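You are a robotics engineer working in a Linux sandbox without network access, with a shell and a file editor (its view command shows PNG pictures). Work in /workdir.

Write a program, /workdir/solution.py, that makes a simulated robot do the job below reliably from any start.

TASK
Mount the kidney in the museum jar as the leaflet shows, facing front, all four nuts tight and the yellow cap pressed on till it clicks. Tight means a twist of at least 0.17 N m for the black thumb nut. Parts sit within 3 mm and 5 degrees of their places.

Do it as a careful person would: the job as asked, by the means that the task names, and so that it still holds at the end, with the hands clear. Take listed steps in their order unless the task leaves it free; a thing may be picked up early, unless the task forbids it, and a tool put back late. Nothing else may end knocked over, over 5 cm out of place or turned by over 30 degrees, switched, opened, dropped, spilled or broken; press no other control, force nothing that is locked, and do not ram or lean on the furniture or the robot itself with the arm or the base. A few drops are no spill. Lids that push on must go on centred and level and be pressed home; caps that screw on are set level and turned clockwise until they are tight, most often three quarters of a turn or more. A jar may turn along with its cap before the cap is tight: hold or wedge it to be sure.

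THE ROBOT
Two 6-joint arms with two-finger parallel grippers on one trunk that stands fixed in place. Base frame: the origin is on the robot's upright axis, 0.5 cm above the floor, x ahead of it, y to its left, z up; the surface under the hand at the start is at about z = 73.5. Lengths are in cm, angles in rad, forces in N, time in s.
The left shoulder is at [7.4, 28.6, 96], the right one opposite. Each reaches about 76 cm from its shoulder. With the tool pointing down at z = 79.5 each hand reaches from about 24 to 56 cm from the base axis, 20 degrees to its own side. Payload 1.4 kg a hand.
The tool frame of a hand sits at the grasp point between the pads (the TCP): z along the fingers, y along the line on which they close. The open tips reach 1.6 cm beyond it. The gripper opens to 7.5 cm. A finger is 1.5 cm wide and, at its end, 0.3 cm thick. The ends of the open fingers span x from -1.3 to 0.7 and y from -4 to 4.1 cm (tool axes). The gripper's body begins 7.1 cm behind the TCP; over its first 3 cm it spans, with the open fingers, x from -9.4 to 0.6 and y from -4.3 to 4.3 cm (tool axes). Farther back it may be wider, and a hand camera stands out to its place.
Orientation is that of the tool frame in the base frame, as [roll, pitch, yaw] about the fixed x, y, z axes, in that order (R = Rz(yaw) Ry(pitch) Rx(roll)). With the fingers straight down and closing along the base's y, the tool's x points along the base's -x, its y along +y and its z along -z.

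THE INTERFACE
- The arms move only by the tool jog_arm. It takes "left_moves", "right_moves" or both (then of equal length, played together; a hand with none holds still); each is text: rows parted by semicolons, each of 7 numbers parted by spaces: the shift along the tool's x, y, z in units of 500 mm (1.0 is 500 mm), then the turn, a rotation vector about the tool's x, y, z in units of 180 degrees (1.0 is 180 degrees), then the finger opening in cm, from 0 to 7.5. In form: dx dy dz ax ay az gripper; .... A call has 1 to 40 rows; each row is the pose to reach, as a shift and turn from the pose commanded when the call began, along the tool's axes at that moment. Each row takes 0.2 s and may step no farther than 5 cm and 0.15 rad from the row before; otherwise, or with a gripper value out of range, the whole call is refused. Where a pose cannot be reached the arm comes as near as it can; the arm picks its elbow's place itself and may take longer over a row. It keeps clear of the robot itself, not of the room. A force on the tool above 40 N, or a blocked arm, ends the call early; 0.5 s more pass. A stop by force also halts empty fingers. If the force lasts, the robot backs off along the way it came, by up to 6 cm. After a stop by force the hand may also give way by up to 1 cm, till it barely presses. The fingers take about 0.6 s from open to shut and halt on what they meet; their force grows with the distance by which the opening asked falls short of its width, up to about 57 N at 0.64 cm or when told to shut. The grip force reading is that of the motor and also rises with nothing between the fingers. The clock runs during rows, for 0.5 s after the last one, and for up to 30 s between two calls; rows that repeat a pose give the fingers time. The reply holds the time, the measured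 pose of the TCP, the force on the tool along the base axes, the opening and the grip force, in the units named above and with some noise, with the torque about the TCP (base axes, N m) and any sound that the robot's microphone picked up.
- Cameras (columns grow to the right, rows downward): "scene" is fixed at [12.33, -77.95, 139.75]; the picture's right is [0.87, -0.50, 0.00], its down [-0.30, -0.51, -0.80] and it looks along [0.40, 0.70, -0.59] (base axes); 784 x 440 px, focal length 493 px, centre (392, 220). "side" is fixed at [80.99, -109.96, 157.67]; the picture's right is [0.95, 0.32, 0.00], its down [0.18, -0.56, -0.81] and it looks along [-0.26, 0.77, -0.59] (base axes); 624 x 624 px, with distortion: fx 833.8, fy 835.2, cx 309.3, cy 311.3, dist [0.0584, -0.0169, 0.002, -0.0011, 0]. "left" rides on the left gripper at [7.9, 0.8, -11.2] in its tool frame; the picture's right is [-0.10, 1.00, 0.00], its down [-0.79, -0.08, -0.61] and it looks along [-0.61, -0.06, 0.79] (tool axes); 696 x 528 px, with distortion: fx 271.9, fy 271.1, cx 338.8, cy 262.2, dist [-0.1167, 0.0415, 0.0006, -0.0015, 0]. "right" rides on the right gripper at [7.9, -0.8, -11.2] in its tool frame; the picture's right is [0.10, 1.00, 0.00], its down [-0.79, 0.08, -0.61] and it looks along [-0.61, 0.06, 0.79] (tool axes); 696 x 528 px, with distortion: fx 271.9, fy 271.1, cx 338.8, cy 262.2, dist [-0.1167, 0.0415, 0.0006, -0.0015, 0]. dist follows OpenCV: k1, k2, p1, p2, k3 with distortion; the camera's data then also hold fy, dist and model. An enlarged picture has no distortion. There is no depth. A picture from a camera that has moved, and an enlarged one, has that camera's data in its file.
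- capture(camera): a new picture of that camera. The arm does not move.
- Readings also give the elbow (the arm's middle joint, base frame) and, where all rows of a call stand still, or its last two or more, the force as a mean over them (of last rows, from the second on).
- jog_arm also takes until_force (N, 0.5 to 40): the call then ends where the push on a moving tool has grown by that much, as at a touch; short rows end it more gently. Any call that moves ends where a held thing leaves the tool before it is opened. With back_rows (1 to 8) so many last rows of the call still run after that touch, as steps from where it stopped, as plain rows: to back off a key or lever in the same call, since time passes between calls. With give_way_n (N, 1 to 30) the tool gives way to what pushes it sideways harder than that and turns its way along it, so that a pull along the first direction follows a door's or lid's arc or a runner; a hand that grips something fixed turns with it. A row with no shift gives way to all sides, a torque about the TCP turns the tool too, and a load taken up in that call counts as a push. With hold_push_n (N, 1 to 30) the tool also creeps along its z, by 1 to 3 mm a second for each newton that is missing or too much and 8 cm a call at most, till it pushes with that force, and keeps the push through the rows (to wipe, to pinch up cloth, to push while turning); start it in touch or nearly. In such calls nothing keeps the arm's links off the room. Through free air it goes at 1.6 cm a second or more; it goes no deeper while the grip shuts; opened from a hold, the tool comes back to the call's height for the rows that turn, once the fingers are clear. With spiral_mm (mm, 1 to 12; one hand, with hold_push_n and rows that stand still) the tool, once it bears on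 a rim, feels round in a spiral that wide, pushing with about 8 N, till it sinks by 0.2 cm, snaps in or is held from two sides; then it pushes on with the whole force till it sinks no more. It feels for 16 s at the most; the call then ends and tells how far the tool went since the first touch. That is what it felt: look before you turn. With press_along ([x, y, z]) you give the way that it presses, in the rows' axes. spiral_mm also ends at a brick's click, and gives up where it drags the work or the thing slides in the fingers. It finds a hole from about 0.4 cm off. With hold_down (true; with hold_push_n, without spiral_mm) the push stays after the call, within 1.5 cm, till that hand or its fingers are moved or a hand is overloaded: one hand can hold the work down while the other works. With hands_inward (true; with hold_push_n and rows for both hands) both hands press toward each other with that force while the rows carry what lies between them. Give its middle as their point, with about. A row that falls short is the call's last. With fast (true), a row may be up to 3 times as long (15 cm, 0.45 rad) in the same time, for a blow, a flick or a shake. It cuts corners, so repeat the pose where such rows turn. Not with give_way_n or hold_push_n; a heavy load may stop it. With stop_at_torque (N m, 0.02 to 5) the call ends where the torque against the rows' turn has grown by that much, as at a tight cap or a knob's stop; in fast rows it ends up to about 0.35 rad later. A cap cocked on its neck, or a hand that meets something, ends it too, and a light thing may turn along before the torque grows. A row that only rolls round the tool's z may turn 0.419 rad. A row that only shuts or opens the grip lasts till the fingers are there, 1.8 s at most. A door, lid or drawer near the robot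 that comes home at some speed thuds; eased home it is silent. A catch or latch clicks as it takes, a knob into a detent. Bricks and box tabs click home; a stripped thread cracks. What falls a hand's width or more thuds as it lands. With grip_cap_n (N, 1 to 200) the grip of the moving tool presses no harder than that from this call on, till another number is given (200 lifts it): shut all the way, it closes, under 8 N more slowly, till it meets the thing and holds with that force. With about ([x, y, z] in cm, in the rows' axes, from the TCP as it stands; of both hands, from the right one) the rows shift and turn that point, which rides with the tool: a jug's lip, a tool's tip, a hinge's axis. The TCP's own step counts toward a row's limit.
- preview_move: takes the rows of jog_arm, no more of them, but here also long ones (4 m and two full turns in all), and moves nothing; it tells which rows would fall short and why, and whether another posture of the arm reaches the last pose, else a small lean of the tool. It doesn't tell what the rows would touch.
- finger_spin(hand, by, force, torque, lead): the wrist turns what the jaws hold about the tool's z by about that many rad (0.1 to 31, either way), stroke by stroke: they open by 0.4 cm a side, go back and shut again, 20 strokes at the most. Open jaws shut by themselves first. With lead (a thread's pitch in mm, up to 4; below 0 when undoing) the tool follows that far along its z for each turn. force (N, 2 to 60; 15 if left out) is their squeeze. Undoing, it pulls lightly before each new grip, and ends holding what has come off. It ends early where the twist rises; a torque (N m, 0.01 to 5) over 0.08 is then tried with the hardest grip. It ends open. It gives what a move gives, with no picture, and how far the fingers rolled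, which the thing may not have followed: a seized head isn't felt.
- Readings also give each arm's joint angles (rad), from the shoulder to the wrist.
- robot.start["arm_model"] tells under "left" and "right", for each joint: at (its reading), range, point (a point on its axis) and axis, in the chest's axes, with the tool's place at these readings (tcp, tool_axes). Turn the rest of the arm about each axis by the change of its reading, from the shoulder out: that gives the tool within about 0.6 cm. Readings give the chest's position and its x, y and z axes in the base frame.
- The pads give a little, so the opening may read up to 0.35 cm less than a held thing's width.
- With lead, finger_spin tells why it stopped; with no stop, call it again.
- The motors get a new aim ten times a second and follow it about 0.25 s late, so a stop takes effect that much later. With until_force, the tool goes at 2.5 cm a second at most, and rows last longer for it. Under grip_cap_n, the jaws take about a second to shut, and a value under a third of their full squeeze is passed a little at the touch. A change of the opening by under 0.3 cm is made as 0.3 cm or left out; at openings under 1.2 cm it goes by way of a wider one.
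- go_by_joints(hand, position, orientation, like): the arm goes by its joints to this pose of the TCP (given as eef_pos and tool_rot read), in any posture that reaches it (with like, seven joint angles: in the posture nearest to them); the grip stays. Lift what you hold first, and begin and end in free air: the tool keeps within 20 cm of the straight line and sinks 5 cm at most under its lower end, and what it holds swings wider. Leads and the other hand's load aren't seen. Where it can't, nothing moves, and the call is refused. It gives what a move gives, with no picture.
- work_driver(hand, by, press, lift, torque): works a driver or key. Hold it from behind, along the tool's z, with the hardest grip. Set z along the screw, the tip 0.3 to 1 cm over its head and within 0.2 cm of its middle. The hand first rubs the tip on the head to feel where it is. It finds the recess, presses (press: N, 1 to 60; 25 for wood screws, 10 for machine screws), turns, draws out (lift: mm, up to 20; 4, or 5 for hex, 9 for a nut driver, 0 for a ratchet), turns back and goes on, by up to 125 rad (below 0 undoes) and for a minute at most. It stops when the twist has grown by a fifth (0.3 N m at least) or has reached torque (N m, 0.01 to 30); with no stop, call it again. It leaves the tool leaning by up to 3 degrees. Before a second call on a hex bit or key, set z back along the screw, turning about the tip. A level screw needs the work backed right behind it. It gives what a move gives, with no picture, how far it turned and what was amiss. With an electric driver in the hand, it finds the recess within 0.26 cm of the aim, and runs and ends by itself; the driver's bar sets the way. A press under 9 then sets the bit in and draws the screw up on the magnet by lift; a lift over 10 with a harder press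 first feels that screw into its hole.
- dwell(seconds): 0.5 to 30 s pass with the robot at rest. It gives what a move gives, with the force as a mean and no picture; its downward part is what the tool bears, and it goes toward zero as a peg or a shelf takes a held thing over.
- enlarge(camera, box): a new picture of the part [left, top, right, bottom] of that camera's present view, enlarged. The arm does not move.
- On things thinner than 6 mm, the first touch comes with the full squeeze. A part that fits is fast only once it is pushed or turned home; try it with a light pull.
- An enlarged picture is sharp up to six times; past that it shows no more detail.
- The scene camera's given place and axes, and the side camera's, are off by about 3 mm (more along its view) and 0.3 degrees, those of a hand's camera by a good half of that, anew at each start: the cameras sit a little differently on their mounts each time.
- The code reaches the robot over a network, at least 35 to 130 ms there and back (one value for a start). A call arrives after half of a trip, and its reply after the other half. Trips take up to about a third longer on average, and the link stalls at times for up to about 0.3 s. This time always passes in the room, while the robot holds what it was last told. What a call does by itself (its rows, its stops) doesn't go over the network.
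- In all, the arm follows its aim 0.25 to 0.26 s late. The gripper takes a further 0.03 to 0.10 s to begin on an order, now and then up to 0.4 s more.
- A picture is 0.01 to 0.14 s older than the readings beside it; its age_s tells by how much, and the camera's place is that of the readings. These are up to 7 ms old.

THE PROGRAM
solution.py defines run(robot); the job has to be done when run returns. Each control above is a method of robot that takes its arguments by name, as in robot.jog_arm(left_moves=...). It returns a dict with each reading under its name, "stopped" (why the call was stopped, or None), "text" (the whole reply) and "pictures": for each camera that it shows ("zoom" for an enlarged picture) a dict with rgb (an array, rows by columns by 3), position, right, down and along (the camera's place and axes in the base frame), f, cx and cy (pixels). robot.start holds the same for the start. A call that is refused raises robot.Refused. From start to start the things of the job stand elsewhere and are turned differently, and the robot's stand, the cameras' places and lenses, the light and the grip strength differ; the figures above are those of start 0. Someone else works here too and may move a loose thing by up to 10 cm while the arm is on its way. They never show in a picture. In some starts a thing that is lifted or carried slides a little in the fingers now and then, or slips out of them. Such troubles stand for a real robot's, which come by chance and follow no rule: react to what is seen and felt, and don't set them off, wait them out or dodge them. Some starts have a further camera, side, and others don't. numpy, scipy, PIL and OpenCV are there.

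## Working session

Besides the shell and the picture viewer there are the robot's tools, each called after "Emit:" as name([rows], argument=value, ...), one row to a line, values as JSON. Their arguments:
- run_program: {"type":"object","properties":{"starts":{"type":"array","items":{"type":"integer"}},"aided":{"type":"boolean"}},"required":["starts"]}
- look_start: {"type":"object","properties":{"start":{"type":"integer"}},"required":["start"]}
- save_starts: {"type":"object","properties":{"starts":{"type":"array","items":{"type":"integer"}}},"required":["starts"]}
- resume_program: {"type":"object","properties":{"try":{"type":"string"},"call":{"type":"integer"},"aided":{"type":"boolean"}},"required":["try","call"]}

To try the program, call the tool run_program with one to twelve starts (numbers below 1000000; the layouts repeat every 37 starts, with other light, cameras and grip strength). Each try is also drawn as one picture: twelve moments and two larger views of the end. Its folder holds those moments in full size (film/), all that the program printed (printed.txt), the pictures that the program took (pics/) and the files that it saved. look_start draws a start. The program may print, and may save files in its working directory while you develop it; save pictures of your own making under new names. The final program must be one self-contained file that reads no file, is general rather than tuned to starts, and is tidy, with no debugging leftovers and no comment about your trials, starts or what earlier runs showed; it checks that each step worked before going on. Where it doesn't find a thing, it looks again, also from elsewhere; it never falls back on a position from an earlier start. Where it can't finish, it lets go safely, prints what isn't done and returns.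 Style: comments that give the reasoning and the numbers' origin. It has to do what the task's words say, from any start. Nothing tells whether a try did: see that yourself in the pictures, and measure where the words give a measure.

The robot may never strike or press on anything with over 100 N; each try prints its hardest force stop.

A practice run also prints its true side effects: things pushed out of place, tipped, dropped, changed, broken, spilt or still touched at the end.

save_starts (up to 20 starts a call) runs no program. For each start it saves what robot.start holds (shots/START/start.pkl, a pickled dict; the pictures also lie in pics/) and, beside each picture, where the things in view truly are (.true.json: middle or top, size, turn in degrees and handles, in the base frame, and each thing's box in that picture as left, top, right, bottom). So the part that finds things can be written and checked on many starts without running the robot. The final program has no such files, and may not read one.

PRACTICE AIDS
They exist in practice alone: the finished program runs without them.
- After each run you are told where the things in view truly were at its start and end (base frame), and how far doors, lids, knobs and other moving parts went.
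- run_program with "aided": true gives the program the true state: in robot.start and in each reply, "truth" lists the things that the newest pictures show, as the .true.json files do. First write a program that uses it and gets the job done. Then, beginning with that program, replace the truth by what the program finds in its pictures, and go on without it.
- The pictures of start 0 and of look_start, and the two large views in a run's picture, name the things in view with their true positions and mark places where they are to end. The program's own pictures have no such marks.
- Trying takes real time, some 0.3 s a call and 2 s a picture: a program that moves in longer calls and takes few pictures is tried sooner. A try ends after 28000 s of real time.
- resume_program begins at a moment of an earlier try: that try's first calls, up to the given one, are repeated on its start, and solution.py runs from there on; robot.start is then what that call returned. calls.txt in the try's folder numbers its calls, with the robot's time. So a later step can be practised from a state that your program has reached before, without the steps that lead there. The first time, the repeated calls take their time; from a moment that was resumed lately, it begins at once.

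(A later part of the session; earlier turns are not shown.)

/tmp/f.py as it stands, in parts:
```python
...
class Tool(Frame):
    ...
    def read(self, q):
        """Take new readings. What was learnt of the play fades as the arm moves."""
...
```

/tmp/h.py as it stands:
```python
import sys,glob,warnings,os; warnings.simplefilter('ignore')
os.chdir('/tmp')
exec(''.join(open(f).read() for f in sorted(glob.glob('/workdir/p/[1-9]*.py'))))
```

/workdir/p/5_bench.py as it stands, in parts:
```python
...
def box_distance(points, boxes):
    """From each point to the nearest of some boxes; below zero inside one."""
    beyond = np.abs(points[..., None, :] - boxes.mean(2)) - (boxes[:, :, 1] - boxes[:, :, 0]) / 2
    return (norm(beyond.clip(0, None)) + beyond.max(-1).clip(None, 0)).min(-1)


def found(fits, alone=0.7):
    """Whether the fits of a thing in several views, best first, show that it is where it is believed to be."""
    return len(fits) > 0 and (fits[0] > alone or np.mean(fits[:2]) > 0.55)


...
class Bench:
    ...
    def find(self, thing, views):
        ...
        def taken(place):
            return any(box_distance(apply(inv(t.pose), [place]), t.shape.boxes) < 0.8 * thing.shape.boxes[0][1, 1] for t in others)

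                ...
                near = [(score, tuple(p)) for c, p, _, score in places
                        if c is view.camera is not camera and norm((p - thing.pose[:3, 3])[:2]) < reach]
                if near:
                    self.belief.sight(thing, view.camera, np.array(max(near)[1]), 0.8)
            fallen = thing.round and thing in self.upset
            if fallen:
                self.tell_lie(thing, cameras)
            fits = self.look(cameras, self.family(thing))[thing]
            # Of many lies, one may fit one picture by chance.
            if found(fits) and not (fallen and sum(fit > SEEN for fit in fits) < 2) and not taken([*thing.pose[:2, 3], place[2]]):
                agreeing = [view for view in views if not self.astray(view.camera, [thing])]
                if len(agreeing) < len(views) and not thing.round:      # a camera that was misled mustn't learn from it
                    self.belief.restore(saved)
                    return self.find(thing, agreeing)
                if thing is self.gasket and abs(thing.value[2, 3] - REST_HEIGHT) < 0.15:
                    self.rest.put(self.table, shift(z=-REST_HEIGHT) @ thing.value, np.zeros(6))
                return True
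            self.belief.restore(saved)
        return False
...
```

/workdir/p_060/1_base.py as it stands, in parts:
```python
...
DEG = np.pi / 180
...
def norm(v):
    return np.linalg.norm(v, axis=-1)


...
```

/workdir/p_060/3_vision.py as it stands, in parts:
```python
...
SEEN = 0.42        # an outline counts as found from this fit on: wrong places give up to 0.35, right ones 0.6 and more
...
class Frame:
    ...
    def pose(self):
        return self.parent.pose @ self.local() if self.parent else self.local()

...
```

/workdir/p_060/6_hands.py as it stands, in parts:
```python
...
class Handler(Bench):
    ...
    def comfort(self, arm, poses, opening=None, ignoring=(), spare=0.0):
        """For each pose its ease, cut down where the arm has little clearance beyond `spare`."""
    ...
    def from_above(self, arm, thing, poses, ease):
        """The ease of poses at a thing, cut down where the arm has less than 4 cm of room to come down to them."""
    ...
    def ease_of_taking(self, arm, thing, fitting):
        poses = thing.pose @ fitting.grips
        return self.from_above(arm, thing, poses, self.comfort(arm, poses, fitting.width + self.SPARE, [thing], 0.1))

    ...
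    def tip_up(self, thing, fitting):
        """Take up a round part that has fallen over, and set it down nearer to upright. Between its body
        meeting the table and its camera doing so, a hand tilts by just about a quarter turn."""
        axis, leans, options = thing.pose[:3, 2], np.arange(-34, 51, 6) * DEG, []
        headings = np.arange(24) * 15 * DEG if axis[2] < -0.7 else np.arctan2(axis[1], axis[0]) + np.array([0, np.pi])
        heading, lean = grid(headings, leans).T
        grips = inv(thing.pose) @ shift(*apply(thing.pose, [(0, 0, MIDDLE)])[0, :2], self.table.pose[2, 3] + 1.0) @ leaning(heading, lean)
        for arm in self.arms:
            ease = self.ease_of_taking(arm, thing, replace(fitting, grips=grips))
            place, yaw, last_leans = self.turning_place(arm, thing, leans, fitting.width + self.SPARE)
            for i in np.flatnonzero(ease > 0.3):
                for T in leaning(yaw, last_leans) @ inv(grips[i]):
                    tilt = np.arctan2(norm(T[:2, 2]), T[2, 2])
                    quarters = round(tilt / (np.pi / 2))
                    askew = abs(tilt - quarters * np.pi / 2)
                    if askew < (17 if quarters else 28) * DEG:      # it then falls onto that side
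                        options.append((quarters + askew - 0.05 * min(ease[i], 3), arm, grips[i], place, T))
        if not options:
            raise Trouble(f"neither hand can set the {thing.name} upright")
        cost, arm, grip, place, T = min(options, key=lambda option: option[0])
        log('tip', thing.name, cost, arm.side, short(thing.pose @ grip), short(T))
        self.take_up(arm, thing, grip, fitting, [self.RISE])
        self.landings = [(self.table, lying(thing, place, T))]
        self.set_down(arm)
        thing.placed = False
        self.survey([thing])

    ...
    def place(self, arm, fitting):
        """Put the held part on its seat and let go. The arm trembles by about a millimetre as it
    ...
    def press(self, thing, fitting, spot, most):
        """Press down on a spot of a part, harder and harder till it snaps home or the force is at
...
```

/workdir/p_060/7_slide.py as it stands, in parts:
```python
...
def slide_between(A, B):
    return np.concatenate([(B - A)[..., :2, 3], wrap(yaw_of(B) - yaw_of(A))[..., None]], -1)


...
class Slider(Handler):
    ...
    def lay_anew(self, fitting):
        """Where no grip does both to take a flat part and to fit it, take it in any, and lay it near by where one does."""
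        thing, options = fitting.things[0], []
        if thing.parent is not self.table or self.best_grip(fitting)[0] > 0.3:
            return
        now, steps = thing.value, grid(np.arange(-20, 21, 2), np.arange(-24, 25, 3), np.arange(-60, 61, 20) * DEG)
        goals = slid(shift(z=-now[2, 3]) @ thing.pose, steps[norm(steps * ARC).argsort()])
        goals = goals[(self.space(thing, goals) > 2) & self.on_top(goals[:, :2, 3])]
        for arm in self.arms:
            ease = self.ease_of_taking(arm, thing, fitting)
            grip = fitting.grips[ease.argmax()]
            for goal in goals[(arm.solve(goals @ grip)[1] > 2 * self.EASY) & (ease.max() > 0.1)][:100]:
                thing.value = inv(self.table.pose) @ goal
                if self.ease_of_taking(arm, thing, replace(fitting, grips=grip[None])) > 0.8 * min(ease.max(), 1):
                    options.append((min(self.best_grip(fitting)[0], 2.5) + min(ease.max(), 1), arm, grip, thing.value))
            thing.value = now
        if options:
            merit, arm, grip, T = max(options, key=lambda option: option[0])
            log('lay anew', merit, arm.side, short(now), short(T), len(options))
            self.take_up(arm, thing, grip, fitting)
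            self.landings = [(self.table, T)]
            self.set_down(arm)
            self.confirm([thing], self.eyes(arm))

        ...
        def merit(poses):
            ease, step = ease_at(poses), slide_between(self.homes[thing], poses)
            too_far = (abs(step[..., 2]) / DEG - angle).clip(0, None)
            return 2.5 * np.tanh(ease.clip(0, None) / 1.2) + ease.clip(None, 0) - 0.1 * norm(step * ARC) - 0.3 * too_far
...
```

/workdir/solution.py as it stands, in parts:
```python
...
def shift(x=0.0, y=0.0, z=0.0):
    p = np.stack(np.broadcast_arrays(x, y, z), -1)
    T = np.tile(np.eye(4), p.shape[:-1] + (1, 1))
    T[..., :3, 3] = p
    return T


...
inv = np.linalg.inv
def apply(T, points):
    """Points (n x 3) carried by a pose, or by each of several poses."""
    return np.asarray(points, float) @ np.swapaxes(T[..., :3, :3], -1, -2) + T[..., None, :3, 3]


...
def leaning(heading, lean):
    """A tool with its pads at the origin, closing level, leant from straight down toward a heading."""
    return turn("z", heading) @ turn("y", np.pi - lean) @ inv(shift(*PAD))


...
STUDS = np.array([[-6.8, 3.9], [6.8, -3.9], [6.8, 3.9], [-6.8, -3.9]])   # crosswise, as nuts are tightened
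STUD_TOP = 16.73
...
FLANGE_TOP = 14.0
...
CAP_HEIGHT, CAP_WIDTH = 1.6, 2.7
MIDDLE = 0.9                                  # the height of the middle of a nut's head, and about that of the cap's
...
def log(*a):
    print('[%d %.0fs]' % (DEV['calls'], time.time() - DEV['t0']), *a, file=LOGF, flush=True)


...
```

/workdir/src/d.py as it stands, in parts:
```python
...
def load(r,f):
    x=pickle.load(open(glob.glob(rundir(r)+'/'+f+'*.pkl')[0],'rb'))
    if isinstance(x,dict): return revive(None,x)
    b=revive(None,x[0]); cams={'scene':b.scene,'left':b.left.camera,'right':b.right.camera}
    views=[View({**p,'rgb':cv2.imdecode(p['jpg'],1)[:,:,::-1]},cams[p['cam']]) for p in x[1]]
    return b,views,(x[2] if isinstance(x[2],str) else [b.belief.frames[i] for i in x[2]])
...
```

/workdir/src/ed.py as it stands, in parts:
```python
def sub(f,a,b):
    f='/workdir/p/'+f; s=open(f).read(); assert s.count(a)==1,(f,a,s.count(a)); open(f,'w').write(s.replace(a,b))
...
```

```bash
cd /workdir && for f in p/[1-8]*.py; do awk -v f=$f 'length>120 && !/^ *log\(/{print f":"NR": "$0}' $f; done; ./fin /tmp/f.py; python3 - <<'E'
import ast,re,collections
src=open('/tmp/f.py').read(); t=ast.parse(src)
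words=collections.Counter(re.findall(r'[A-Za-z_]\w*',src))
loads=collections.Counter()
for n in ast.walk(t):
    if isinstance(n,ast.Name) and isinstance(n.ctx,ast.Load): loads[n.id]+=1
    if isinstance(n,ast.Attribute) and isinstance(n.ctx,ast.Load): loads[n.attr]+=1
for n in ast.walk(t):
    nm=None
    if isinstance(n,(ast.FunctionDef,ast.ClassDef)): nm=n.name
    elif isinstance(n,ast.Name) and isinstance(n.ctx,ast.Store): nm=n.id
    elif isinstance(n,ast.Attribute) and isinstance(n.ctx,ast.Store): nm=n.attr
    elif isinstance(n,ast.alias): nm=n.asname or n.name
    if nm and nm!='_' and not loads[nm] and nm!='__init__': print('unused',nm,getattr(n,'lineno',0))
for f in ast.walk(t):
    if isinstance(f,ast.FunctionDef):
        st={n.id for n in ast.walk(f) if isinstance(n,ast.Name) and isinstance(n.ctx,ast.Store)}|{a.arg for a in f.args.args}
        ld={n.id for n in ast.walk(f) if isinstance(n,ast.Name) and isinstance(n.ctx,ast.Load)}
        u=st-ld-{'_','self'}
        if u: print(f.name,u)
print(len(src.split('\n')))
E
```

```text
p/3_vision.py:443:         yield np.prod([cv2.filter2D(sign * facing, -1, side / side.sum()).clip(0.01, 1) for sign, side in sides], 0) ** 0.25
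p/3_vision.py:455:     A thing on the table shows alike in every view, unlike its picture on the leaflet; and the kit lies round a centre."""
p/5_bench.py:135:             ways = sorted(((a + b[::-1], a, b) for a in starts for b in ends), key=lambda w: sum(map(length, w[0], w[0][1:])))
p/5_bench.py:223:         """Whether a camera should have seen some of these things, and saw none: then it isn't where it is believed to be."""
p/5_bench.py:272:             return any(box_distance(apply(inv(t.pose), [place]), t.shape.boxes) < 0.8 * thing.shape.boxes[0][1, 1] for t in others)
p/5_bench.py:293:             if found(fits) and not (fallen and sum(fit > SEEN for fit in fits) < 2) and not taken([*thing.pose[:2, 3], place[2]]):
p/5_bench.py:327:                 seen = [t for (c, t), fit in self.fits.items() if c is not arm.camera and fit > SEEN and t in large and t.known]
p/6_hands.py:67:         if fitting.things == [self.plate]:      # the camera hangs low under the hand, and the other sheet still stands there
p/6_hands.py:120:         """Put a held part back where it came from, and let go. The fingers open only a little at first, lest it roll."""
p/6_hands.py:134:         """Whether places lie where the kit is spread round the jar: well inside the table's edges, and short of the leaflet."""
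p/6_hands.py:144:         fair = np.array([self.from_above(arm, thing, T, self.comfort(arm, T, opening, [thing], 0.5)) > self.EASY for T in poses])
p/6_hands.py:154:         grips = inv(thing.pose) @ shift(*apply(thing.pose, [(0, 0, MIDDLE)])[0, :2], self.table.pose[2, 3] + 1.0) @ leaning(heading, lean)
p/6_hands.py:219:                 if rubs == 5:      # when nearly down, it is the fingertips that have met the jar: the part drops the rest
p/7_slide.py:38:         else:                      # across a front block; aslant, with the next block or without, the hand clears the kidney
p/7_slide.py:53:         """Where no grip does both to take a flat part and to fit it, take it in any, and lay it near by where one does."""
p/7_slide.py:152:         merits = np.concatenate([merit(goals[i:i + 60]) for i in range(0, len(goals), 60)])      # in lots, to spare memory
p/8_job.py:36:                        shift(z=FLANGE_TOP) @ turn("z", [0, np.pi]), np.c_[STUDS, np.zeros(4)], STUD_TOP - FLANGE_TOP, 0.3,
p/8_job.py:62:         """Turn the jar so that the sheets go in with ease. Those out of reach yet can be had in any grip, by turning the holder."""
p/8_job.py:68:                 tasks.append((arm, replace(fitting, grips=fitting.grips[self.ease_of_taking(arm, sheet, fitting) > self.EASY])))
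p/8_job.py:291:         self.snapped = self.snapped or self.press(self.cap, fitting, (0, 0, CAP_HEIGHT), 36)      # it takes up to about 25 N
unused run 2286
unused cost 1599
tip_up {'cost'}
lay_anew {'merit'}
2295
```

```bash
cd /workdir && python3 - <<'E'
import sys; sys.path.insert(0,'src')
from ed import *
sub('3_vision.py','''        yield np.prod([cv2.filter2D(sign * facing, -1, side / side.sum()).clip(0.01, 1) for sign, side in sides], 0) ** 0.25
''','''        scores = [cv2.filter2D(sign * facing, -1, side / side.sum()).clip(0.01, 1) for sign, side in sides]
        yield np.prod(scores, 0) ** 0.25
''')
sub('3_vision.py','''    A thing on the table shows alike in every view, unlike its picture on the leaflet; and the kit lies round a centre."""''',
'''    A thing on the table shows alike in every view, unlike its picture on the leaflet; and the kit lies
    round a centre."""''')
sub('5_bench.py','''            ways = sorted(((a + b[::-1], a, b) for a in starts for b in ends), key=lambda w: sum(map(length, w[0], w[0][1:])))
''','''            ways = sorted(((a + b[::-1], a, b) for a in starts for b in ends),
                          key=lambda w: sum(map(length, w[0], w[0][1:])))
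''')
sub('5_bench.py','''"""Whether a camera should have seen some of these things, and saw none: then it isn't where it is believed to be."""''',
'''"""Whether a camera should have seen some of these things and saw none: then the belief has it wrong."""''')
sub('5_bench.py','''            return any(box_distance(apply(inv(t.pose), [place]), t.shape.boxes) < 0.8 * thing.shape.boxes[0][1, 1] for t in others)
''','''            half_width = thing.shape.boxes[0][1, 1]
            return any(box_distance(apply(inv(t.pose), [place]), t.shape.boxes) < 0.8 * half_width for t in others)
''')
sub('5_bench.py','''            # Of many lies, one may fit one picture by chance.
            if found(fits) and not (fallen and sum(fit > SEEN for fit in fits) < 2) and not taken([*thing.pose[:2, 3], place[2]]):
''','''            by_chance = fallen and sum(fit > SEEN for fit in fits) < 2      # of many lies, one may fit one picture
            if found(fits) and not by_chance and not taken([*thing.pose[:2, 3], place[2]]):
''')
sub('5_bench.py','''                seen = [t for (c, t), fit in self.fits.items() if c is not arm.camera and fit > SEEN and t in large and t.known]
''','''                seen = [t for (c, t), fit in self.fits.items()
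                        if c is not arm.camera and fit > SEEN and t in large and t.known]
''')
sub('6_hands.py','''        if fitting.things == [self.plate]:      # the camera hangs low under the hand, and the other sheet still stands there
''','''        if fitting.things == [self.plate]:      # the hand's camera hangs low, and the mount still stands beside the jar
''')
sub('6_hands.py','''"""Put a held part back where it came from, and let go. The fingers open only a little at first, lest it roll."""''',
'''"""Put a held part back where it came from, and let go: only a little at first, lest it roll."""''')
sub('6_hands.py','''"""Whether places lie where the kit is spread round the jar: well inside the table's edges, and short of the leaflet."""''',
'''"""Whether places lie where the kit is spread round the jar: inside the table's edges, short of the leaflet."""''')
sub('6_hands.py','''        fair = np.array([self.from_above(arm, thing, T, self.comfort(arm, T, opening, [thing], 0.5)) > self.EASY for T in poses])
''','''        fair = np.array([self.from_above(arm, thing, T, self.comfort(arm, T, opening, [thing], 0.5)) > self.EASY
                         for T in poses])
''')
sub('6_hands.py','''        grips = inv(thing.pose) @ shift(*apply(thing.pose, [(0, 0, MIDDLE)])[0, :2], self.table.pose[2, 3] + 1.0) @ leaning(heading, lean)
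''','''        x, y, _ = apply(thing.pose, [(0, 0, MIDDLE)])[0]
        grips = inv(thing.pose) @ shift(x, y, self.table.pose[2, 3] + 1.0) @ leaning(heading, lean)
''')
sub('6_hands.py','''        cost, arm, grip, place, T = min(options, key=lambda option: option[0])
        log('tip', thing.name, cost, arm''','''        _, arm, grip, place, T = min(options, key=lambda option: option[0])
        log('tip', thing.name, arm''')
sub('6_hands.py','''# when nearly down, it is the fingertips that have met the jar: the part drops the rest''','''# when nearly down, the fingertips have met the jar: the part drops the rest''')
sub('7_slide.py','''# across a front block; aslant, with the next block or without, the hand clears the kidney''','''# across a front block, or aslant across one or two, to clear the kidney''')
sub('7_slide.py','''"""Where no grip does both to take a flat part and to fit it, take it in any, and lay it near by where one does."""''',
'''"""Where no grip does both to take a flat part and to fit it, lay the part near by, where one does."""''')
sub('7_slide.py','''        merits = np.concatenate([merit(goals[i:i + 60]) for i in range(0, len(goals), 60)])      # in lots, to spare memory''',
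'''        merits = np.concatenate([merit(goals[i:i + 60]) for i in range(0, len(goals), 60)])      # lots spare memory''')
sub('7_slide.py','''            merit, arm, grip, T = max(options, key=lambda option: option[0])
            log('lay anew', merit, ''','''            _, arm, grip, T = max(options, key=lambda option: option[0])
            log('lay anew', ''')
sub('8_job.py','''np.c_[STUDS, np.zeros(4)], STUD_TOP - FLANGE_TOP, 0.3,
                       spots''','''np.c_[STUDS, np.zeros(4)], STUD_TOP - FLANGE_TOP,
                       0.3, spots''')
sub('8_job.py','''"""Turn the jar so that the sheets go in with ease. Those out of reach yet can be had in any grip, by turning the holder."""''',
'''"""Turn the jar so that the sheets go in with ease. Those out of reach yet can be had in any grip,
        by turning the holder."""''')
sub('8_job.py','''                tasks.append((arm, replace(fitting, grips=fitting.grips[self.ease_of_taking(arm, sheet, fitting) > self.EASY])))
''','''                easy = self.ease_of_taking(arm, sheet, fitting) > self.EASY
                tasks.append((arm, replace(fitting, grips=fitting.grips[easy])))
''')
sub('8_job.py','''        self.snapped = self.snapped or self.press(self.cap, fitting, (0, 0, CAP_HEIGHT), 36)      # it takes up to about 25 N''',
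'''        self.snapped = self.snapped or self.press(self.cap, fitting, (0, 0, CAP_HEIGHT), 36)      # it takes up to 25 N''')
E
for f in p/[1-8]*.py; do awk -v f=$f 'length>120 && !/^ *log\(/{print f":"NR": "$0}' $f; done; ./mk; python3 -m py_compile solution.py; rm -rf p_062; cp -r p p_062
```

```text
(no output)
```

Emit:
run_program(starts=[108,109,119,120,121,122,123,124,125,126,127,128])

```text
start 108: the program ran to its end; ended at 1902 s after 1209 calls; force stops 0; side effects: none; picture: runs/062_start108/film.png
truly, at the start (base frame, cm): blue backing plate middle [63.0, 29.6, 80.3], turned -122.0 degrees; kidney mount middle [57.0, 33.3, 80.2], turned -122.0 degrees; red fibre gasket middle [40.7, 30.8, 75.5], turned -109.0 degrees; clear jar lid middle [59.4, -26.8, 75.3], turned 88.0 degrees; black thumb nut middle [35.1, -2.8, 74.6], turned -8.0 degrees; black thumb nut middle [48.6, -16.4, 74.6], turned -4.0 degrees; black thumb nut middle [49.1, -9.8, 74.6], turned 5.0 degrees; black thumb nut middle [40.8, -10.7, 74.6], turned -33.0 degrees; yellow filler cap middle [30.1, -28.9, 74.7], turned 42.0 degrees; gasket rest middle [40.7, 30.8, 74.6], turned -109.0 degrees; museum jar middle [52.4, 6.2, 82.2], turned -94.0 degrees; molar tooth middle [54.1, -53.3, 77.2], turned -94.0 degrees; plate holder middle [59.9, 31.5, 75.6], turned -122.0 degrees; canine tooth middle [60.7, -53.8, 77.7], turned -94.0 degrees; tooth holder middle [56.8, -62.2, 75.7], turned -94.0 degrees; molar tooth middle [60.3, -59.6, 77.2], turned -94.0 degrees
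truly, at the end (base frame, cm): blue backing plate middle [54.3, 6.0, 81.7], turned -94.0 degrees; kidney mount middle [51.8, 6.2, 81.7], turned -94.0 degrees; red fibre gasket middle [52.5, 6.3, 88.1], turned -94.0 degrees; clear jar lid middle [52.5, 6.2, 89.7], turned 86.0 degrees; black thumb nut middle [49.0, 13.3, 89.8], turned -105.0 degrees; black thumb nut middle [48.0, -0.3, 89.8], turned -15.0 degrees; black thumb nut middle [55.8, -0.8, 89.8], turned -112.0 degrees; black thumb nut middle [56.8, 12.7, 89.8], turned -102.0 degrees; yellow filler cap middle [52.5, 6.2, 90.6], turned 9.0 degrees; gasket rest middle [40.7, 30.8, 74.6], turned -109.0 degrees; molar tooth middle [54.1, -53.3, 77.2], turned -94.0 degrees; incisor tooth middle [53.7, -59.1, 77.5], turned -94.0 degrees; canine tooth middle [60.7, -53.8, 77.7], turned -94.0 degrees; premolar tooth middle [53.3, -64.9, 77.3], turned -94.0 degrees; plate holder middle [60.0, 31.7, 75.6], turned -124.0 degrees; molar tooth middle [60.3, -59.6, 77.2], turned -94.0 degrees
Mishap: there is no clear way for the left arm
The kidney is mounted and the jar is closed.

start 109: the program ran to its end; ended at 2202 s after 1432 calls; force stops 0; side effects: none; picture: runs/062_start109/film.png
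truly, at the start (base frame, cm): blue backing plate middle [70.0, 36.7, 80.4], turned -64.0 degrees; kidney mount middle [63.7, 33.6, 80.4], turned -64.0 degrees; red fibre gasket middle [47.0, 37.7, 75.6], turned -66.0 degrees; clear jar lid middle [64.1, -17.4, 75.4], turned 84.0 degrees; black thumb nut middle [37.7, -3.4, 74.7], turned 20.0 degrees; black thumb nut middle [43.2, -2.0, 74.7], turned -28.0 degrees; black thumb nut middle [42.8, 6.5, 74.7], turned 13.0 degrees; black thumb nut middle [46.7, -13.6, 74.7], turned -24.0 degrees; yellow filler cap middle [44.9, -27.2, 74.8], turned -36.0 degrees; gasket rest middle [47.0, 37.7, 74.7], turned -66.0 degrees; museum jar middle [57.3, 10.4, 82.3], turned -87.0 degrees; plate holder middle [66.8, 35.1, 75.7], turned -64.0 degrees
truly, at the end (base frame, cm): blue backing plate middle [59.0, 10.4, 81.8], turned -89.0 degrees; kidney mount middle [56.5, 10.3, 81.8], turned -89.0 degrees; red fibre gasket middle [57.1, 10.3, 88.2], turned -89.0 degrees; clear jar lid middle [57.0, 10.2, 89.8], turned 91.0 degrees; black thumb nut middle [53.0, 17.0, 89.9], turned -48.0 degrees; black thumb nut middle [61.1, 3.6, 89.9], turned -108.0 degrees; black thumb nut middle [53.4, 3.4, 89.9], turned -60.0 degrees; black thumb nut middle [60.8, 17.2, 89.9], turned 1.0 degrees; yellow filler cap middle [57.0, 10.2, 90.7], turned -5.0 degrees; gasket rest middle [47.0, 37.7, 74.7], turned -66.0 degrees
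Mishap: row 1 steps farther than a row can; nothing moved
The kidney is mounted and the jar is closed.

start 119: the program ran to its end; ended at 1975 s after 1300 calls; force stops 0; side effects: none; picture: runs/062_start119/film.png
truly, at the start (base frame, cm): blue backing plate middle [78.3, 15.1, 80.5], turned -123.0 degrees; kidney mount middle [72.4, 18.9, 80.5], turned -123.0 degrees; red fibre gasket middle [53.7, 22.7, 75.7], turned -71.0 degrees; clear jar lid middle [66.0, -27.1, 75.5], turned 146.0 degrees; black thumb nut middle [47.2, -15.0, 74.8], turned 40.0 degrees; black thumb nut middle [45.0, -22.9, 74.8], turned -2.0 degrees; black thumb nut middle [50.8, -21.3, 74.8], turned -1.0 degrees; black thumb nut middle [46.1, -27.2, 74.8], turned -1.0 degrees; yellow filler cap middle [51.2, -47.4, 74.9], turned -131.0 degrees; gasket rest middle [53.7, 22.7, 74.8], turned -71.0 degrees; museum jar middle [58.9, -3.7, 82.5], turned -88.0 degrees
truly, at the end (base frame, cm): blue backing plate middle [60.8, -3.7, 81.9], turned -88.0 degrees; kidney mount middle [58.3, -3.8, 81.9], turned -88.0 degrees; red fibre gasket middle [59.0, -3.7, 88.3], turned -88.0 degrees; clear jar lid middle [59.0, -3.8, 89.9], turned 92.0 degrees; black thumb nut middle [62.6, 3.2, 90.0], turned -38.0 degrees; black thumb nut middle [54.8, 3.0, 90.0], turned -31.0 degrees; black thumb nut middle [55.2, -10.6, 90.0], turned -30.0 degrees; black thumb nut middle [63.0, -10.4, 90.0], turned 35.0 degrees; yellow filler cap middle [59.0, -3.8, 90.8], turned -124.0 degrees; gasket rest middle [53.7, 22.7, 74.8], turned -71.0 degrees
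The kidney is mounted and the jar is closed.

start 120: the program ran to its end; ended at 2001 s after 1287 calls; force stops 0; side effects: none; picture: runs/062_start120/film.png
truly, at the start (base frame, cm): blue backing plate middle [66.2, 25.8, 81.3], turned -106.0 degrees; kidney mount middle [59.4, 27.8, 81.3], turned -106.0 degrees; red fibre gasket middle [45.4, 21.9, 76.5], turned -89.0 degrees; clear jar lid middle [72.2, -23.7, 76.3], turned -25.0 degrees; black thumb nut middle [47.0, -9.6, 75.6], turned -18.0 degrees; black thumb nut middle [45.9, -20.4, 75.6], turned 8.0 degrees; black thumb nut middle [47.8, -4.3, 75.6], turned -2.0 degrees; black thumb nut middle [54.5, -22.4, 75.6], turned 39.0 degrees; yellow filler cap middle [51.4, -36.2, 75.7], turned 114.0 degrees; gasket rest middle [45.4, 21.9, 75.6], turned -89.0 degrees
truly, at the end (base frame, cm): blue backing plate middle [61.8, 2.2, 82.7], turned -89.0 degrees; kidney mount middle [59.3, 2.3, 82.7], turned -88.0 degrees; red fibre gasket middle [59.9, 2.2, 89.1], turned -88.0 degrees; clear jar lid middle [59.8, 2.1, 90.7], turned -89.0 degrees; black thumb nut middle [63.9, -4.5, 90.8], turned -137.0 degrees; black thumb nut middle [63.5, 9.1, 90.8], turned -13.0 degrees; black thumb nut middle [55.7, 8.9, 90.8], turned -107.0 degrees; black thumb nut middle [56.1, -4.7, 90.8], turned 20.0 degrees; yellow filler cap middle [59.8, 2.1, 91.6], turned 132.0 degrees; gasket rest middle [45.4, 21.9, 75.6], turned -89.0 degrees
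Mishap: the left arm stopped in row 2 (left hand): the held thing left the tool; the commanded pose is now the measured one
The kidney is mounted and the jar is closed.

start 121: the program ran to its end; ended at 3582 s after 2254 calls; force stops 0; side effects: none; picture: runs/062_start121/film.png
truly, at the start (base frame, cm): blue backing plate middle [70.3, 21.1, 81.3], turned -73.0 degrees; kidney mount middle [63.6, 19.0, 81.3], turned -73.0 degrees; red fibre gasket middle [38.1, 22.7, 76.5], turned -81.0 degrees; clear jar lid middle [54.9, -21.2, 76.3], turned -77.0 degrees; black thumb nut middle [37.0, -16.3, 75.6], turned 81.0 degrees; black thumb nut middle [42.1, -9.0, 75.6], turned 19.0 degrees; black thumb nut middle [36.9, -3.7, 75.6], turned 60.0 degrees; black thumb nut middle [43.8, -15.5, 75.6], turned 7.0 degrees; yellow filler cap middle [38.9, -29.3, 75.7], turned -84.0 degrees; museum jar middle [52.3, 1.3, 83.2], turned -92.0 degrees; gasket rest middle [38.1, 22.7, 75.6], turned -81.0 degrees
truly, at the end (base frame, cm): blue backing plate middle [54.3, 1.1, 82.7], turned -93.0 degrees; kidney mount middle [51.6, 1.3, 82.7], turned -93.0 degrees; red fibre gasket middle [52.3, 1.2, 89.1], turned -93.0 degrees; clear jar lid middle [52.3, 1.2, 90.7], turned -93.0 degrees; black thumb nut middle [48.0, -5.4, 90.8], turned 74.0 degrees; black thumb nut middle [48.7, 8.2, 90.8], turned -33.0 degrees; black thumb nut middle [55.8, -5.7, 90.8], turned -3.0 degrees; black thumb nut middle [56.5, 7.8, 90.8], turned -31.0 degrees; yellow filler cap middle [52.3, 1.2, 91.6], turned -55.0 degrees; gasket rest middle [38.1, 22.7, 75.6], turned -81.0 degrees; molar tooth middle [55.5, -58.2, 78.2], turned -92.0 degrees; incisor tooth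 middle [55.2, -64.0, 78.5], turned -92.0 degrees; canine tooth middle [62.1, -58.5, 78.7], turned -92.0 degrees
Mishap: the cap won't go down
Mishap: the cap won't go down
The kidney is mounted and the jar is closed.

start 122: the program ran to its end; ended at 1742 s after 1054 calls; force stops 0; side effects: none; picture: runs/062_start122/film.png
truly, at the start (base frame, cm): blue backing plate middle [56.8, 16.5, 80.4], turned -93.0 degrees; kidney mount middle [49.8, 16.8, 80.4], turned -93.0 degrees; red fibre gasket middle [38.1, 13.2, 75.6], turned -96.0 degrees; clear jar lid middle [51.5, -31.5, 75.5], turned 99.0 degrees; black thumb nut middle [28.8, -23.3, 74.7], turned 23.0 degrees; black thumb nut middle [34.0, -35.2, 74.7], turned 0.0 degrees; black thumb nut middle [34.6, -25.3, 74.7], turned 77.0 degrees; black thumb nut middle [38.0, -30.5, 74.7], turned -30.0 degrees; yellow filler cap middle [42.4, -44.3, 74.8], turned 134.0 degrees; gasket rest middle [38.1, 13.2, 74.7], turned -96.0 degrees; museum jar middle [48.2, -7.5, 82.4], turned -96.0 degrees; plate holder middle [53.3, 16.7, 75.7], turned -93.0 degrees
truly, at the end (base frame, cm): blue backing plate middle [50.1, -7.6, 81.8], turned -96.0 degrees; kidney mount middle [47.5, -7.5, 81.8], turned -96.0 degrees; red fibre gasket middle [48.2, -7.6, 88.2], turned -96.0 degrees; clear jar lid middle [48.2, -7.6, 89.8], turned 84.0 degrees; black thumb nut middle [51.4, -14.7, 89.9], turned -71.0 degrees; black thumb nut middle [44.9, -0.4, 89.9], turned -45.0 degrees; black thumb nut middle [52.7, -1.1, 89.9], turned 104.0 degrees; black thumb nut middle [43.6, -13.9, 89.9], turned -96.0 degrees; yellow filler cap middle [48.2, -7.6, 90.8], turned 134.0 degrees; molar tooth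 middle [48.1, -67.1, 77.3], turned -96.0 degrees; gasket rest middle [38.1, 13.2, 74.7], turned -96.0 degrees
The kidney is mounted and the jar is closed.

start 123: the program ran to its end; ended at 1720 s after 1089 calls; force stops 0; side effects: none; picture: runs/062_start123/film.png
truly, at the start (base frame, cm): blue backing plate middle [67.2, 10.8, 79.7], turned -82.0 degrees; kidney mount middle [60.2, 9.9, 79.7], turned -82.0 degrees; red fibre gasket middle [41.3, 19.0, 74.9], turned -108.0 degrees; clear jar lid middle [47.4, -32.7, 74.7], turned 79.0 degrees; black thumb nut middle [30.9, -13.2, 74.0], turned -36.0 degrees; black thumb nut middle [34.8, -19.4, 74.0], turned 64.0 degrees; black thumb nut middle [39.6, -18.9, 74.0], turned 159.0 degrees; black thumb nut middle [37.5, -25.9, 74.0], turned -46.0 degrees; yellow filler cap middle [33.0, -38.9, 74.1], turned -37.0 degrees; gasket rest middle [41.3, 19.0, 74.0], turned -108.0 degrees; museum jar middle [50.8, -7.3, 81.6], turned -102.0 degrees
truly, at the end (base frame, cm): blue backing plate middle [51.6, -7.4, 81.1], turned -91.0 degrees; kidney mount middle [49.0, -7.3, 81.1], turned -91.0 degrees; red fibre gasket middle [49.6, -7.4, 87.5], turned -91.0 degrees; clear jar lid middle [49.7, -7.3, 89.1], turned 89.0 degrees; black thumb nut middle [45.7, -14.1, 89.2], turned -126.0 degrees; black thumb nut middle [53.5, -14.2, 89.2], turned 0.0 degrees; black thumb nut middle [45.8, -0.5, 89.2], turned 13.0 degrees; black thumb nut middle [53.6, -0.6, 89.2], turned -85.0 degrees; yellow filler cap middle [49.7, -7.3, 90.0], turned -79.0 degrees; molar tooth middle [43.6, -66.4, 76.6], turned -102.0 degrees; gasket rest middle [41.3, 19.0, 74.0], turned -108.0 degrees; canine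 tooth middle [50.1, -67.8, 77.1], turned -102.0 degrees; incisor tooth middle [42.4, -72.1, 76.9], turned -102.0 degrees
The kidney is mounted and the jar is closed.

start 124: the program ran to its end; ended at 1678 s after 1095 calls; force stops 0; side effects: none; picture: runs/062_start124/film.png
truly, at the start (base frame, cm): blue backing plate middle [62.9, 24.6, 80.7], turned -63.0 degrees; kidney mount middle [56.6, 21.4, 80.7], turned -63.0 degrees; red fibre gasket middle [38.3, 27.6, 75.9], turned -55.0 degrees; clear jar lid middle [61.8, -32.4, 75.7], turned -66.0 degrees; black thumb nut middle [50.7, -12.2, 75.0], turned 3.0 degrees; black thumb nut middle [35.0, -18.9, 75.0], turned -140.0 degrees; black thumb nut middle [55.2, -16.5, 75.0], turned 10.0 degrees; black thumb nut middle [51.0, -20.6, 75.0], turned 115.0 degrees; yellow filler cap middle [49.0, -33.7, 75.1], turned -30.0 degrees; gasket rest middle [38.3, 27.6, 75.0], turned -55.0 degrees
truly, at the end (base frame, cm): blue backing plate middle [53.2, 0.4, 82.1], turned -83.0 degrees; kidney mount middle [50.6, -0.1, 82.1], turned -83.0 degrees; red fibre gasket middle [51.3, 0.1, 88.5], turned -83.0 degrees; clear jar lid middle [51.3, 0.0, 90.1], turned -83.0 degrees; black thumb nut middle [46.6, 6.4, 90.2], turned -50.0 degrees; black thumb nut middle [54.3, 7.3, 90.2], turned -126.0 degrees; black thumb nut middle [55.9, -6.2, 90.2], turned -108.0 degrees; black thumb nut middle [48.2, -7.1, 90.2], turned 89.0 degrees; yellow filler cap middle [51.3, 0.0, 91.0], turned -18.0 degrees; gasket rest middle [38.3, 27.6, 75.0], turned -55.0 degrees
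The kidney is mounted and the jar is closed.

start 125: the program ran to its end; ended at 1854 s after 1201 calls; force stops 0; side effects: none; picture: runs/062_start125/film.png
truly, at the start (base frame, cm): blue backing plate middle [69.9, 15.7, 80.9], turned -103.0 degrees; kidney mount middle [63.0, 17.4, 80.8], turned -103.0 degrees; red fibre gasket middle [51.6, 26.3, 76.1], turned -115.0 degrees; clear jar lid middle [65.5, -34.4, 75.9], turned -104.0 degrees; black thumb nut middle [45.0, -3.0, 75.2], turned -33.0 degrees; black thumb nut middle [34.5, -21.7, 75.2], turned -77.0 degrees; black thumb nut middle [39.9, -3.6, 75.2], turned -16.0 degrees; black thumb nut middle [36.7, -14.6, 75.2], turned -13.0 degrees; yellow filler cap middle [43.3, -32.5, 75.3], turned 107.0 degrees; museum jar middle [56.5, -1.4, 82.8], turned -102.0 degrees; gasket rest middle [51.6, 26.3, 75.2], turned -115.0 degrees
truly, at the end (base frame, cm): blue backing plate middle [57.0, -1.4, 82.3], turned -84.0 degrees; kidney mount middle [54.5, -1.6, 82.3], turned -84.0 degrees; red fibre gasket middle [55.1, -1.5, 88.7], turned 96.0 degrees; clear jar lid middle [55.2, -1.7, 90.3], turned -84.0 degrees; black thumb nut middle [50.4, 4.8, 90.4], turned 179.0 degrees; black thumb nut middle [58.2, 5.6, 90.4], turned -53.0 degrees; black thumb nut middle [59.7, -7.9, 90.4], turned -43.0 degrees; black thumb nut middle [51.9, -8.8, 90.4], turned -77.0 degrees; yellow filler cap middle [55.2, -1.7, 91.2], turned 117.0 degrees; molar tooth middle [49.7, -60.6, 77.8], turned -102.0 degrees; gasket rest middle [51.6, 26.3, 75.2], turned -115.0 degrees; incisor tooth middle [48.5, -66.2, 78.1], turned -102.0 degrees; canine tooth middle [56.2, -61.9, 78.3], turned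 -102.0 degrees; premolar tooth middle [47.3, -71.9, 77.9], turned -102.0 degrees
The kidney is mounted and the jar is closed.

start 126: the program ran to its end; ended at 1883 s after 1267 calls; force stops 0; side effects: none; picture: runs/062_start126/film.png
truly, at the start (base frame, cm): blue backing plate middle [75.7, 19.1, 80.6], turned -74.0 degrees; kidney mount middle [68.9, 17.2, 80.5], turned -74.0 degrees; red fibre gasket middle [51.7, 24.3, 75.8], turned -101.0 degrees; clear jar lid middle [58.5, -29.7, 75.6], turned 81.0 degrees; black thumb nut middle [50.5, -20.9, 74.9], turned -17.0 degrees; black thumb nut middle [40.0, -9.7, 74.9], turned -46.0 degrees; black thumb nut middle [44.2, -15.4, 74.9], turned -179.0 degrees; black thumb nut middle [42.1, -28.1, 74.9], turned 104.0 degrees; yellow filler cap middle [47.7, -28.9, 75.0], turned 136.0 degrees; molar tooth middle [50.6, -62.7, 77.5], turned -103.0 degrees; incisor tooth middle [49.3, -68.4, 77.8], turned -103.0 degrees; premolar tooth middle [48.0, -74.0, 77.6], turned -103.0 degrees; gasket rest middle [51.7, 24.3, 74.9], turned -101.0 degrees; canine tooth middle [57.1, -64.2, 78.0], turned -103.0 degrees; tooth holder middle [51.9, -71.9, 76.0], turned -103.0 degrees; molar tooth middle [55.8, -69.8, 77.5], turned -103.0 degrees
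truly, at the end (base frame, cm): blue backing plate middle [58.9, -3.8, 82.0], turned -84.0 degrees; kidney mount middle [56.3, -4.0, 82.0], turned -84.0 degrees; red fibre gasket middle [56.9, -4.0, 88.4], turned -84.0 degrees; clear jar lid middle [57.0, -4.0, 90.0], turned 96.0 degrees; black thumb nut middle [53.7, -11.1, 90.1], turned -21.0 degrees; black thumb nut middle [52.3, 2.4, 90.1], turned -148.0 degrees; black thumb nut middle [60.1, 3.2, 90.1], turned 106.0 degrees; black thumb nut middle [61.5, -10.3, 90.1], turned 65.0 degrees; yellow filler cap middle [57.0, -4.0, 90.9], turned 148.0 degrees; molar tooth middle [50.6, -62.7, 77.5], turned -103.0 degrees; gasket rest middle [51.7, 24.3, 74.9], turned -101.0 degrees; incisor tooth middle [49.3, -68.4, 77.8], turned -103.0 degrees; canine tooth middle [57.1, -64.2, 78.0], turned -103.0 degrees
The kidney is mounted and the jar is closed.

start 127: the program ran to its end; ended at 1719 s after 1109 calls; force stops 0; side effects: none; picture: runs/062_start127/film.png
truly, at the start (base frame, cm): blue backing plate middle [66.5, 16.5, 80.4], turned -75.0 degrees; kidney mount middle [59.7, 14.6, 80.4], turned -75.0 degrees; red fibre gasket middle [43.6, 11.8, 75.6], turned -93.0 degrees; clear jar lid middle [56.6, -33.7, 75.4], turned 91.0 degrees; black thumb nut middle [46.7, -29.2, 74.7], turned 151.0 degrees; black thumb nut middle [31.8, -31.9, 74.7], turned 40.0 degrees; black thumb nut middle [39.4, -19.1, 74.7], turned 87.0 degrees; black thumb nut middle [38.5, -30.3, 74.7], turned -24.0 degrees; yellow filler cap middle [31.6, -26.7, 74.8], turned -97.0 degrees; museum jar middle [50.7, -8.5, 82.4], turned -93.0 degrees; gasket rest middle [43.6, 11.8, 74.7], turned -93.0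 degrees
truly, at the end (base frame, cm): blue backing plate middle [52.6, -8.6, 81.8], turned -93.0 degrees; kidney mount middle [50.1, -8.4, 81.8], turned -93.0 degrees; red fibre gasket middle [50.7, -8.5, 88.2], turned -93.0 degrees; clear jar lid middle [50.7, -8.5, 89.8], turned 87.0 degrees; black thumb nut middle [55.0, -1.9, 89.9], turned 127.0 degrees; black thumb nut middle [54.2, -15.5, 89.9], turned 97.0 degrees; black thumb nut middle [47.2, -1.4, 89.9], turned 105.0 degrees; black thumb nut middle [46.4, -15.0, 89.9], turned -68.0 degrees; yellow filler cap middle [50.7, -8.5, 90.8], turned -156.0 degrees; molar tooth middle [53.7, -68.0, 77.3], turned -93.0 degrees
The kidney is mounted and the jar is closed.

start 128: the program ran to its end; ended at 1708 s after 1109 calls; force stops 0; side effects: none; picture: runs/062_start128/film.png
truly, at the start (base frame, cm): blue backing plate middle [66.9, 23.0, 80.9], turned -105.0 degrees; kidney mount middle [60.1, 24.7, 80.9], turned -105.0 degrees; red fibre gasket middle [37.3, 25.6, 76.1], turned -87.0 degrees; clear jar lid middle [67.8, -24.1, 75.9], turned -80.0 degrees; black thumb nut middle [33.9, -16.2, 75.2], turned -3.0 degrees; black thumb nut middle [38.7, -23.1, 75.2], turned -123.0 degrees; black thumb nut middle [34.1, -3.6, 75.2], turned 28.0 degrees; black thumb nut middle [33.3, -10.6, 75.2], turned -27.0 degrees; yellow filler cap middle [41.3, -30.4, 75.3], turned 134.0 degrees; gasket rest middle [37.3, 25.6, 75.2], turned -87.0 degrees; museum jar middle [51.2, 2.0, 82.8], turned -85.0 degrees
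truly, at the end (base frame, cm): blue backing plate middle [53.2, 2.2, 82.3], turned -85.0 degrees; kidney mount middle [50.6, 1.9, 82.3], turned -85.0 degrees; red fibre gasket middle [51.2, 2.0, 88.7], turned -86.0 degrees; clear jar lid middle [51.3, 2.1, 90.3], turned -85.0 degrees; black thumb nut middle [54.5, 9.1, 90.4], turned 49.0 degrees; black thumb nut middle [47.8, -5.1, 90.4], turned -147.0 degrees; black thumb nut middle [46.8, 8.5, 90.4], turned -83.0 degrees; black thumb nut middle [55.6, -4.5, 90.4], turned -110.0 degrees; yellow filler cap middle [51.3, 2.1, 91.2], turned 156.0 degrees; gasket rest middle [37.3, 25.6, 75.2], turned -87.0 degrees; molar tooth middle [61.7, -56.6, 77.8], turned -85.0 degrees
The kidney is mounted and the jar is closed.
```

```bash
cd /workdir && ./L 062.121 'STEP 11' 'zzz' 150 | grep -v ' o[0-9]' | head -70; grep -B12 -A2 "row 1 steps" runs/062_start109/log.txt | cut -c1-200; grep -n -i "refus" runs/062_start109/calls.txt | cut -c1-300; ls runs/062_start121 | grep -v '^[osg][0-9]'
```

```text
[1051 2356s] ===== STEP 11 the cap pressed on clock 1709.2 MB 219
[1051 2356s] grip right 3.2945772613078788 (0.63 0.00 1.78 | 180.0 36.0 0.0)
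[1072 2371s] shut 2.64
[1090 2405s] inspect [ 0.2 -0.18 1.96 0.49 -0.23 0.17] doubt 0.010
[1102 2434s] inspect [ 0.06 -0.32 2.43 -0.2 0.4 0.56] doubt 0.010
[1114 2462s] inspect [ 0.18 -0.14 1.92 0.16 -0.64 0.27] doubt 0.010
[1126 2491s] inspect [-0.01 -0.41 2.3 -0.3 0.47 0.34] doubt 0.010
[1139 2522s] inspect [ 0.11 -0.39 1.57 -0.42 -0.05 0.44] doubt 0.008
[1151 2550s] inspect [ 0.03 -0.31 1.59 -0.03 0.12 0.3 ] doubt 0.008
[1163 2583s] inspect [ 0.18 -0.29 1.67 0.02 -0.45 0.42] doubt 0.008
[1175 2614s] inspect [ 0.09 -0.27 1.8 -0.18 0.02 0.4 ] doubt 0.010
[1184 2633s] lower 0.93 [-0.11 -0.27 1.31 -0.1 0.65 0.24]
[1185 2635s] rub [ 0.39 -0.15 1.35 0.2 -0.34 0.62]
[1186 2638s] rub [ 0.23 -0.19 1.27 0.23 -0.57 0.37]
[1187 2640s] rub [ 0.11 -0.24 1.23 0.1 -0.26 0.51]
[1188 2643s] lower 0.58 [-0.19 -0.29 1.27 -0.23 1. 0.25]
[1189 2645s] rub [ 0.17 -0.18 1.28 0.06 0.1 0.34]
[1190 2648s] rub [ 0.16 -0.19 1.27 0.29 -0.53 0.34]
[1191 2650s] rub [ 0.11 -0.2 1.27 0.19 -0.24 0.34]
[1192 2653s] rub [ 0.09 -0.23 1.29 0.03 0.08 0.37]
[1193 2655s] rub [ 0.17 -0.23 1.3 0.04 -0.24 0.43]
[1206 2678s] inspect [ 0.08 -0.26 1.67 0.03 -0.16 0.14] doubt 0.009
[1218 2709s] inspect [ 0.04 -0.3 1.49 0.11 0.19 0.23] doubt 0.008
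[1230 2737s] inspect [ 0.14 -0.36 1.67 -0.2 -0.22 0.48] doubt 0.008
[1242 2765s] inspect [ 0.18 -0.45 1.38 -0.17 -0.02 0.55] doubt 0.008
[1251 2783s] lower 0.93 [-0.05 -0.32 1.25 -0.09 0.65 0.36]
[1252 2785s] rub [ 0.2 -0.24 1.29 0.17 -0.12 0.45]
[1253 2788s] rub [ 0.21 -0.2 1.27 0.24 -0.21 0.52]
[1254 2790s] rub [-0.06 -0.28 1.28 -0.04 0.14 0.25]
[1255 2793s] rub [ 0.1 -0.18 1.29 -0.03 0.2 0.51]
[1256 2796s] rub [ 0.11 -0.16 1.23 -0.03 -0.07 0.1 ]
[1269 2820s] inspect [ 0.07 -0.28 1.54 0.18 -0.17 0.22] doubt 0.009
[1281 2852s] inspect [ 0.14 -0.31 1.45 -0.16 -0.09 0.36] doubt 0.008
[1293 2880s] inspect [ 0.05 -0.13 1.64 0.06 0.22 0.06] doubt 0.008
[1302 2898s] lower 0.93 [-0.11 -0.4 1.29 -0.23 0.71 0.51]
[1303 2901s] rub [ 0.01 -0.29 1.28 -0.22 0.39 0.48]
[1304 2904s] rub [ 0.01 -0.26 1.32 -0.07 0.22 0.42]
[1305 2907s] rub [ 0.02 -0.28 1.31 -0.15 0.28 0.34]
[1306 2910s] rub [ 0.11 -0.24 1.25 -0.09 0.09 0.34]
[1307 2913s] rub [ 0.1 -0.24 1.27 0.03 -0.03 0.43]
[1320 2940s] inspect [ 0.05 -0.39 1.58 -0.08 0.43 0.38] doubt 0.009
[1332 2972s] inspect [ 0.18 -0.25 1.31 -0.21 -0. 0.12] doubt 0.008
[1344 3003s] inspect [ 0.03 -0.36 1.61 -0.14 0.22 0.27] doubt 0.008
[1356 3033s] inspect [ 0.08 -0.35 1.67 -0.09 0.02 0.38] doubt 0.008
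[1365 3054s] lower 0.93 [-0.04 -0.33 1.29 -0.1 0.48 0.34]
[1366 3057s] rub [ 0.1 -0.23 1.26 0.08 0.19 0.58]
[1367 3060s] rub [ 0.16 -0.2 1.25 0.06 -0.18 0.31]
[1368 3063s] rub [-0.01 -0.26 1.27 0. 0.12 0.41]
[1369 3066s] rub [-0.02 -0.26 1.24 -0.04 0.24 0.41]
[1370 3069s] rub [ 0.19 -0.16 1.26 0.11 0.11 0.37]
[1383 3096s] inspect [ 0.02 -0.27 1.57 0.06 0.33 0.18] doubt 0.009
[1395 3127s] inspect [ 0.19 -0.29 1.4 -0.03 -0.06 0.3 ] doubt 0.008
[1407 3159s] inspect [ 0.1 -0.37 1.78 -0.4 -0.1 0.14] doubt 0.008
[1419 3190s] inspect [ 0.2 -0.3 1.54 0.18 -0.18 0.52] doubt 0.008
[1428 3210s] lower 0.93 [-0.13 -0.18 1.27 0. 0.59 -0.09]
[1429 3213s] rub [ 0.37 -0.13 1.26 0.3 -0.33 0.33]
[1430 3214s] rub [ 0.07 -0.25 1.3 0.24 -0.2 0.47]
[1431 3217s] rub [ 0.04 -0.24 1.26 0.06 0.22 0.47]
[1432 3220s] rub [ 0.1 -0.22 1.26 0.02 -0.13 0.21]
[1433 3223s] rub [ 0.09 -0.2 1.21 0.12 -0.05 0.46]
[1434 3226s] lower 0.58 [-0.1 -0.28 1.24 -0.29 0.78 0.21]
[1435 3229s] rub [ 0.09 -0.24 1.24 0.04 0.09 0.62]
[1436 3232s] rub [ 0.09 -0.23 1.28 0.01 0.05 0.39]
[1437 3235s] rub [ 0.08 -0.26 1.24 -0.04 -0.11 0.44]
[1438 3238s] rub [ 0.09 -0.23 1.24 -0.12 0.22 0.28]
[1439 3241s] rub [ 0.08 -0.22 1.28 -0.02 -0.01 0.27]
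[1452 3265s] inspect [ 0.06 -0.27 1.6 0.25 -0.24 0.26] doubt 0.009
[1464 3294s] inspect [ 0.18 -0.37 1.44 -0.32 -0.09 0.24] doubt 0.008
[1476 3324s] inspect [ 0.09 -0.33 1.54 -0.08 -0.02 0.32] doubt 0.008
[1488 3354s] inspect [ 0.16 -0.27 1.69 0.1 -0.18 0.54] doubt 0.009
calls.txt
cp_02.pkl
cp_03.pkl
cp_04.pkl
cp_05.pkl
cp_06.pkl
cp_07.pkl
cp_08.pkl
cp_09.pkl
cp_10.pkl
cp_11.pkl
cp_12.pkl
film
film.png
log.txt
pics
printed.txt
solution.py
```

```bash
cd /workdir && cat > /tmp/a.py <<'E'
exec(open('/tmp/h.py').read())
for d in sorted(glob.glob('/workdir/runs/0[456]*_start*')):
    c=sorted(glob.glob(d+'/cp_1[23].pkl'))
    if not c: continue
    st=pickle.load(open(c[-1],'rb'))
    out=[]
    for i,T in st['homes'].items():
        v=st['frames'][i][0]; s=slide_between(T,v); out.append((round(norm(s[:2]),1),round(s[2]/DEG)))
    if abs(out[1][1])>20 or abs(out[0][1])>20 or out[0][0]>3.5: print(d[14:],[(float(a),b) for a,b in out])
E
python3 /tmp/a.py
```

```text
(no output)
```

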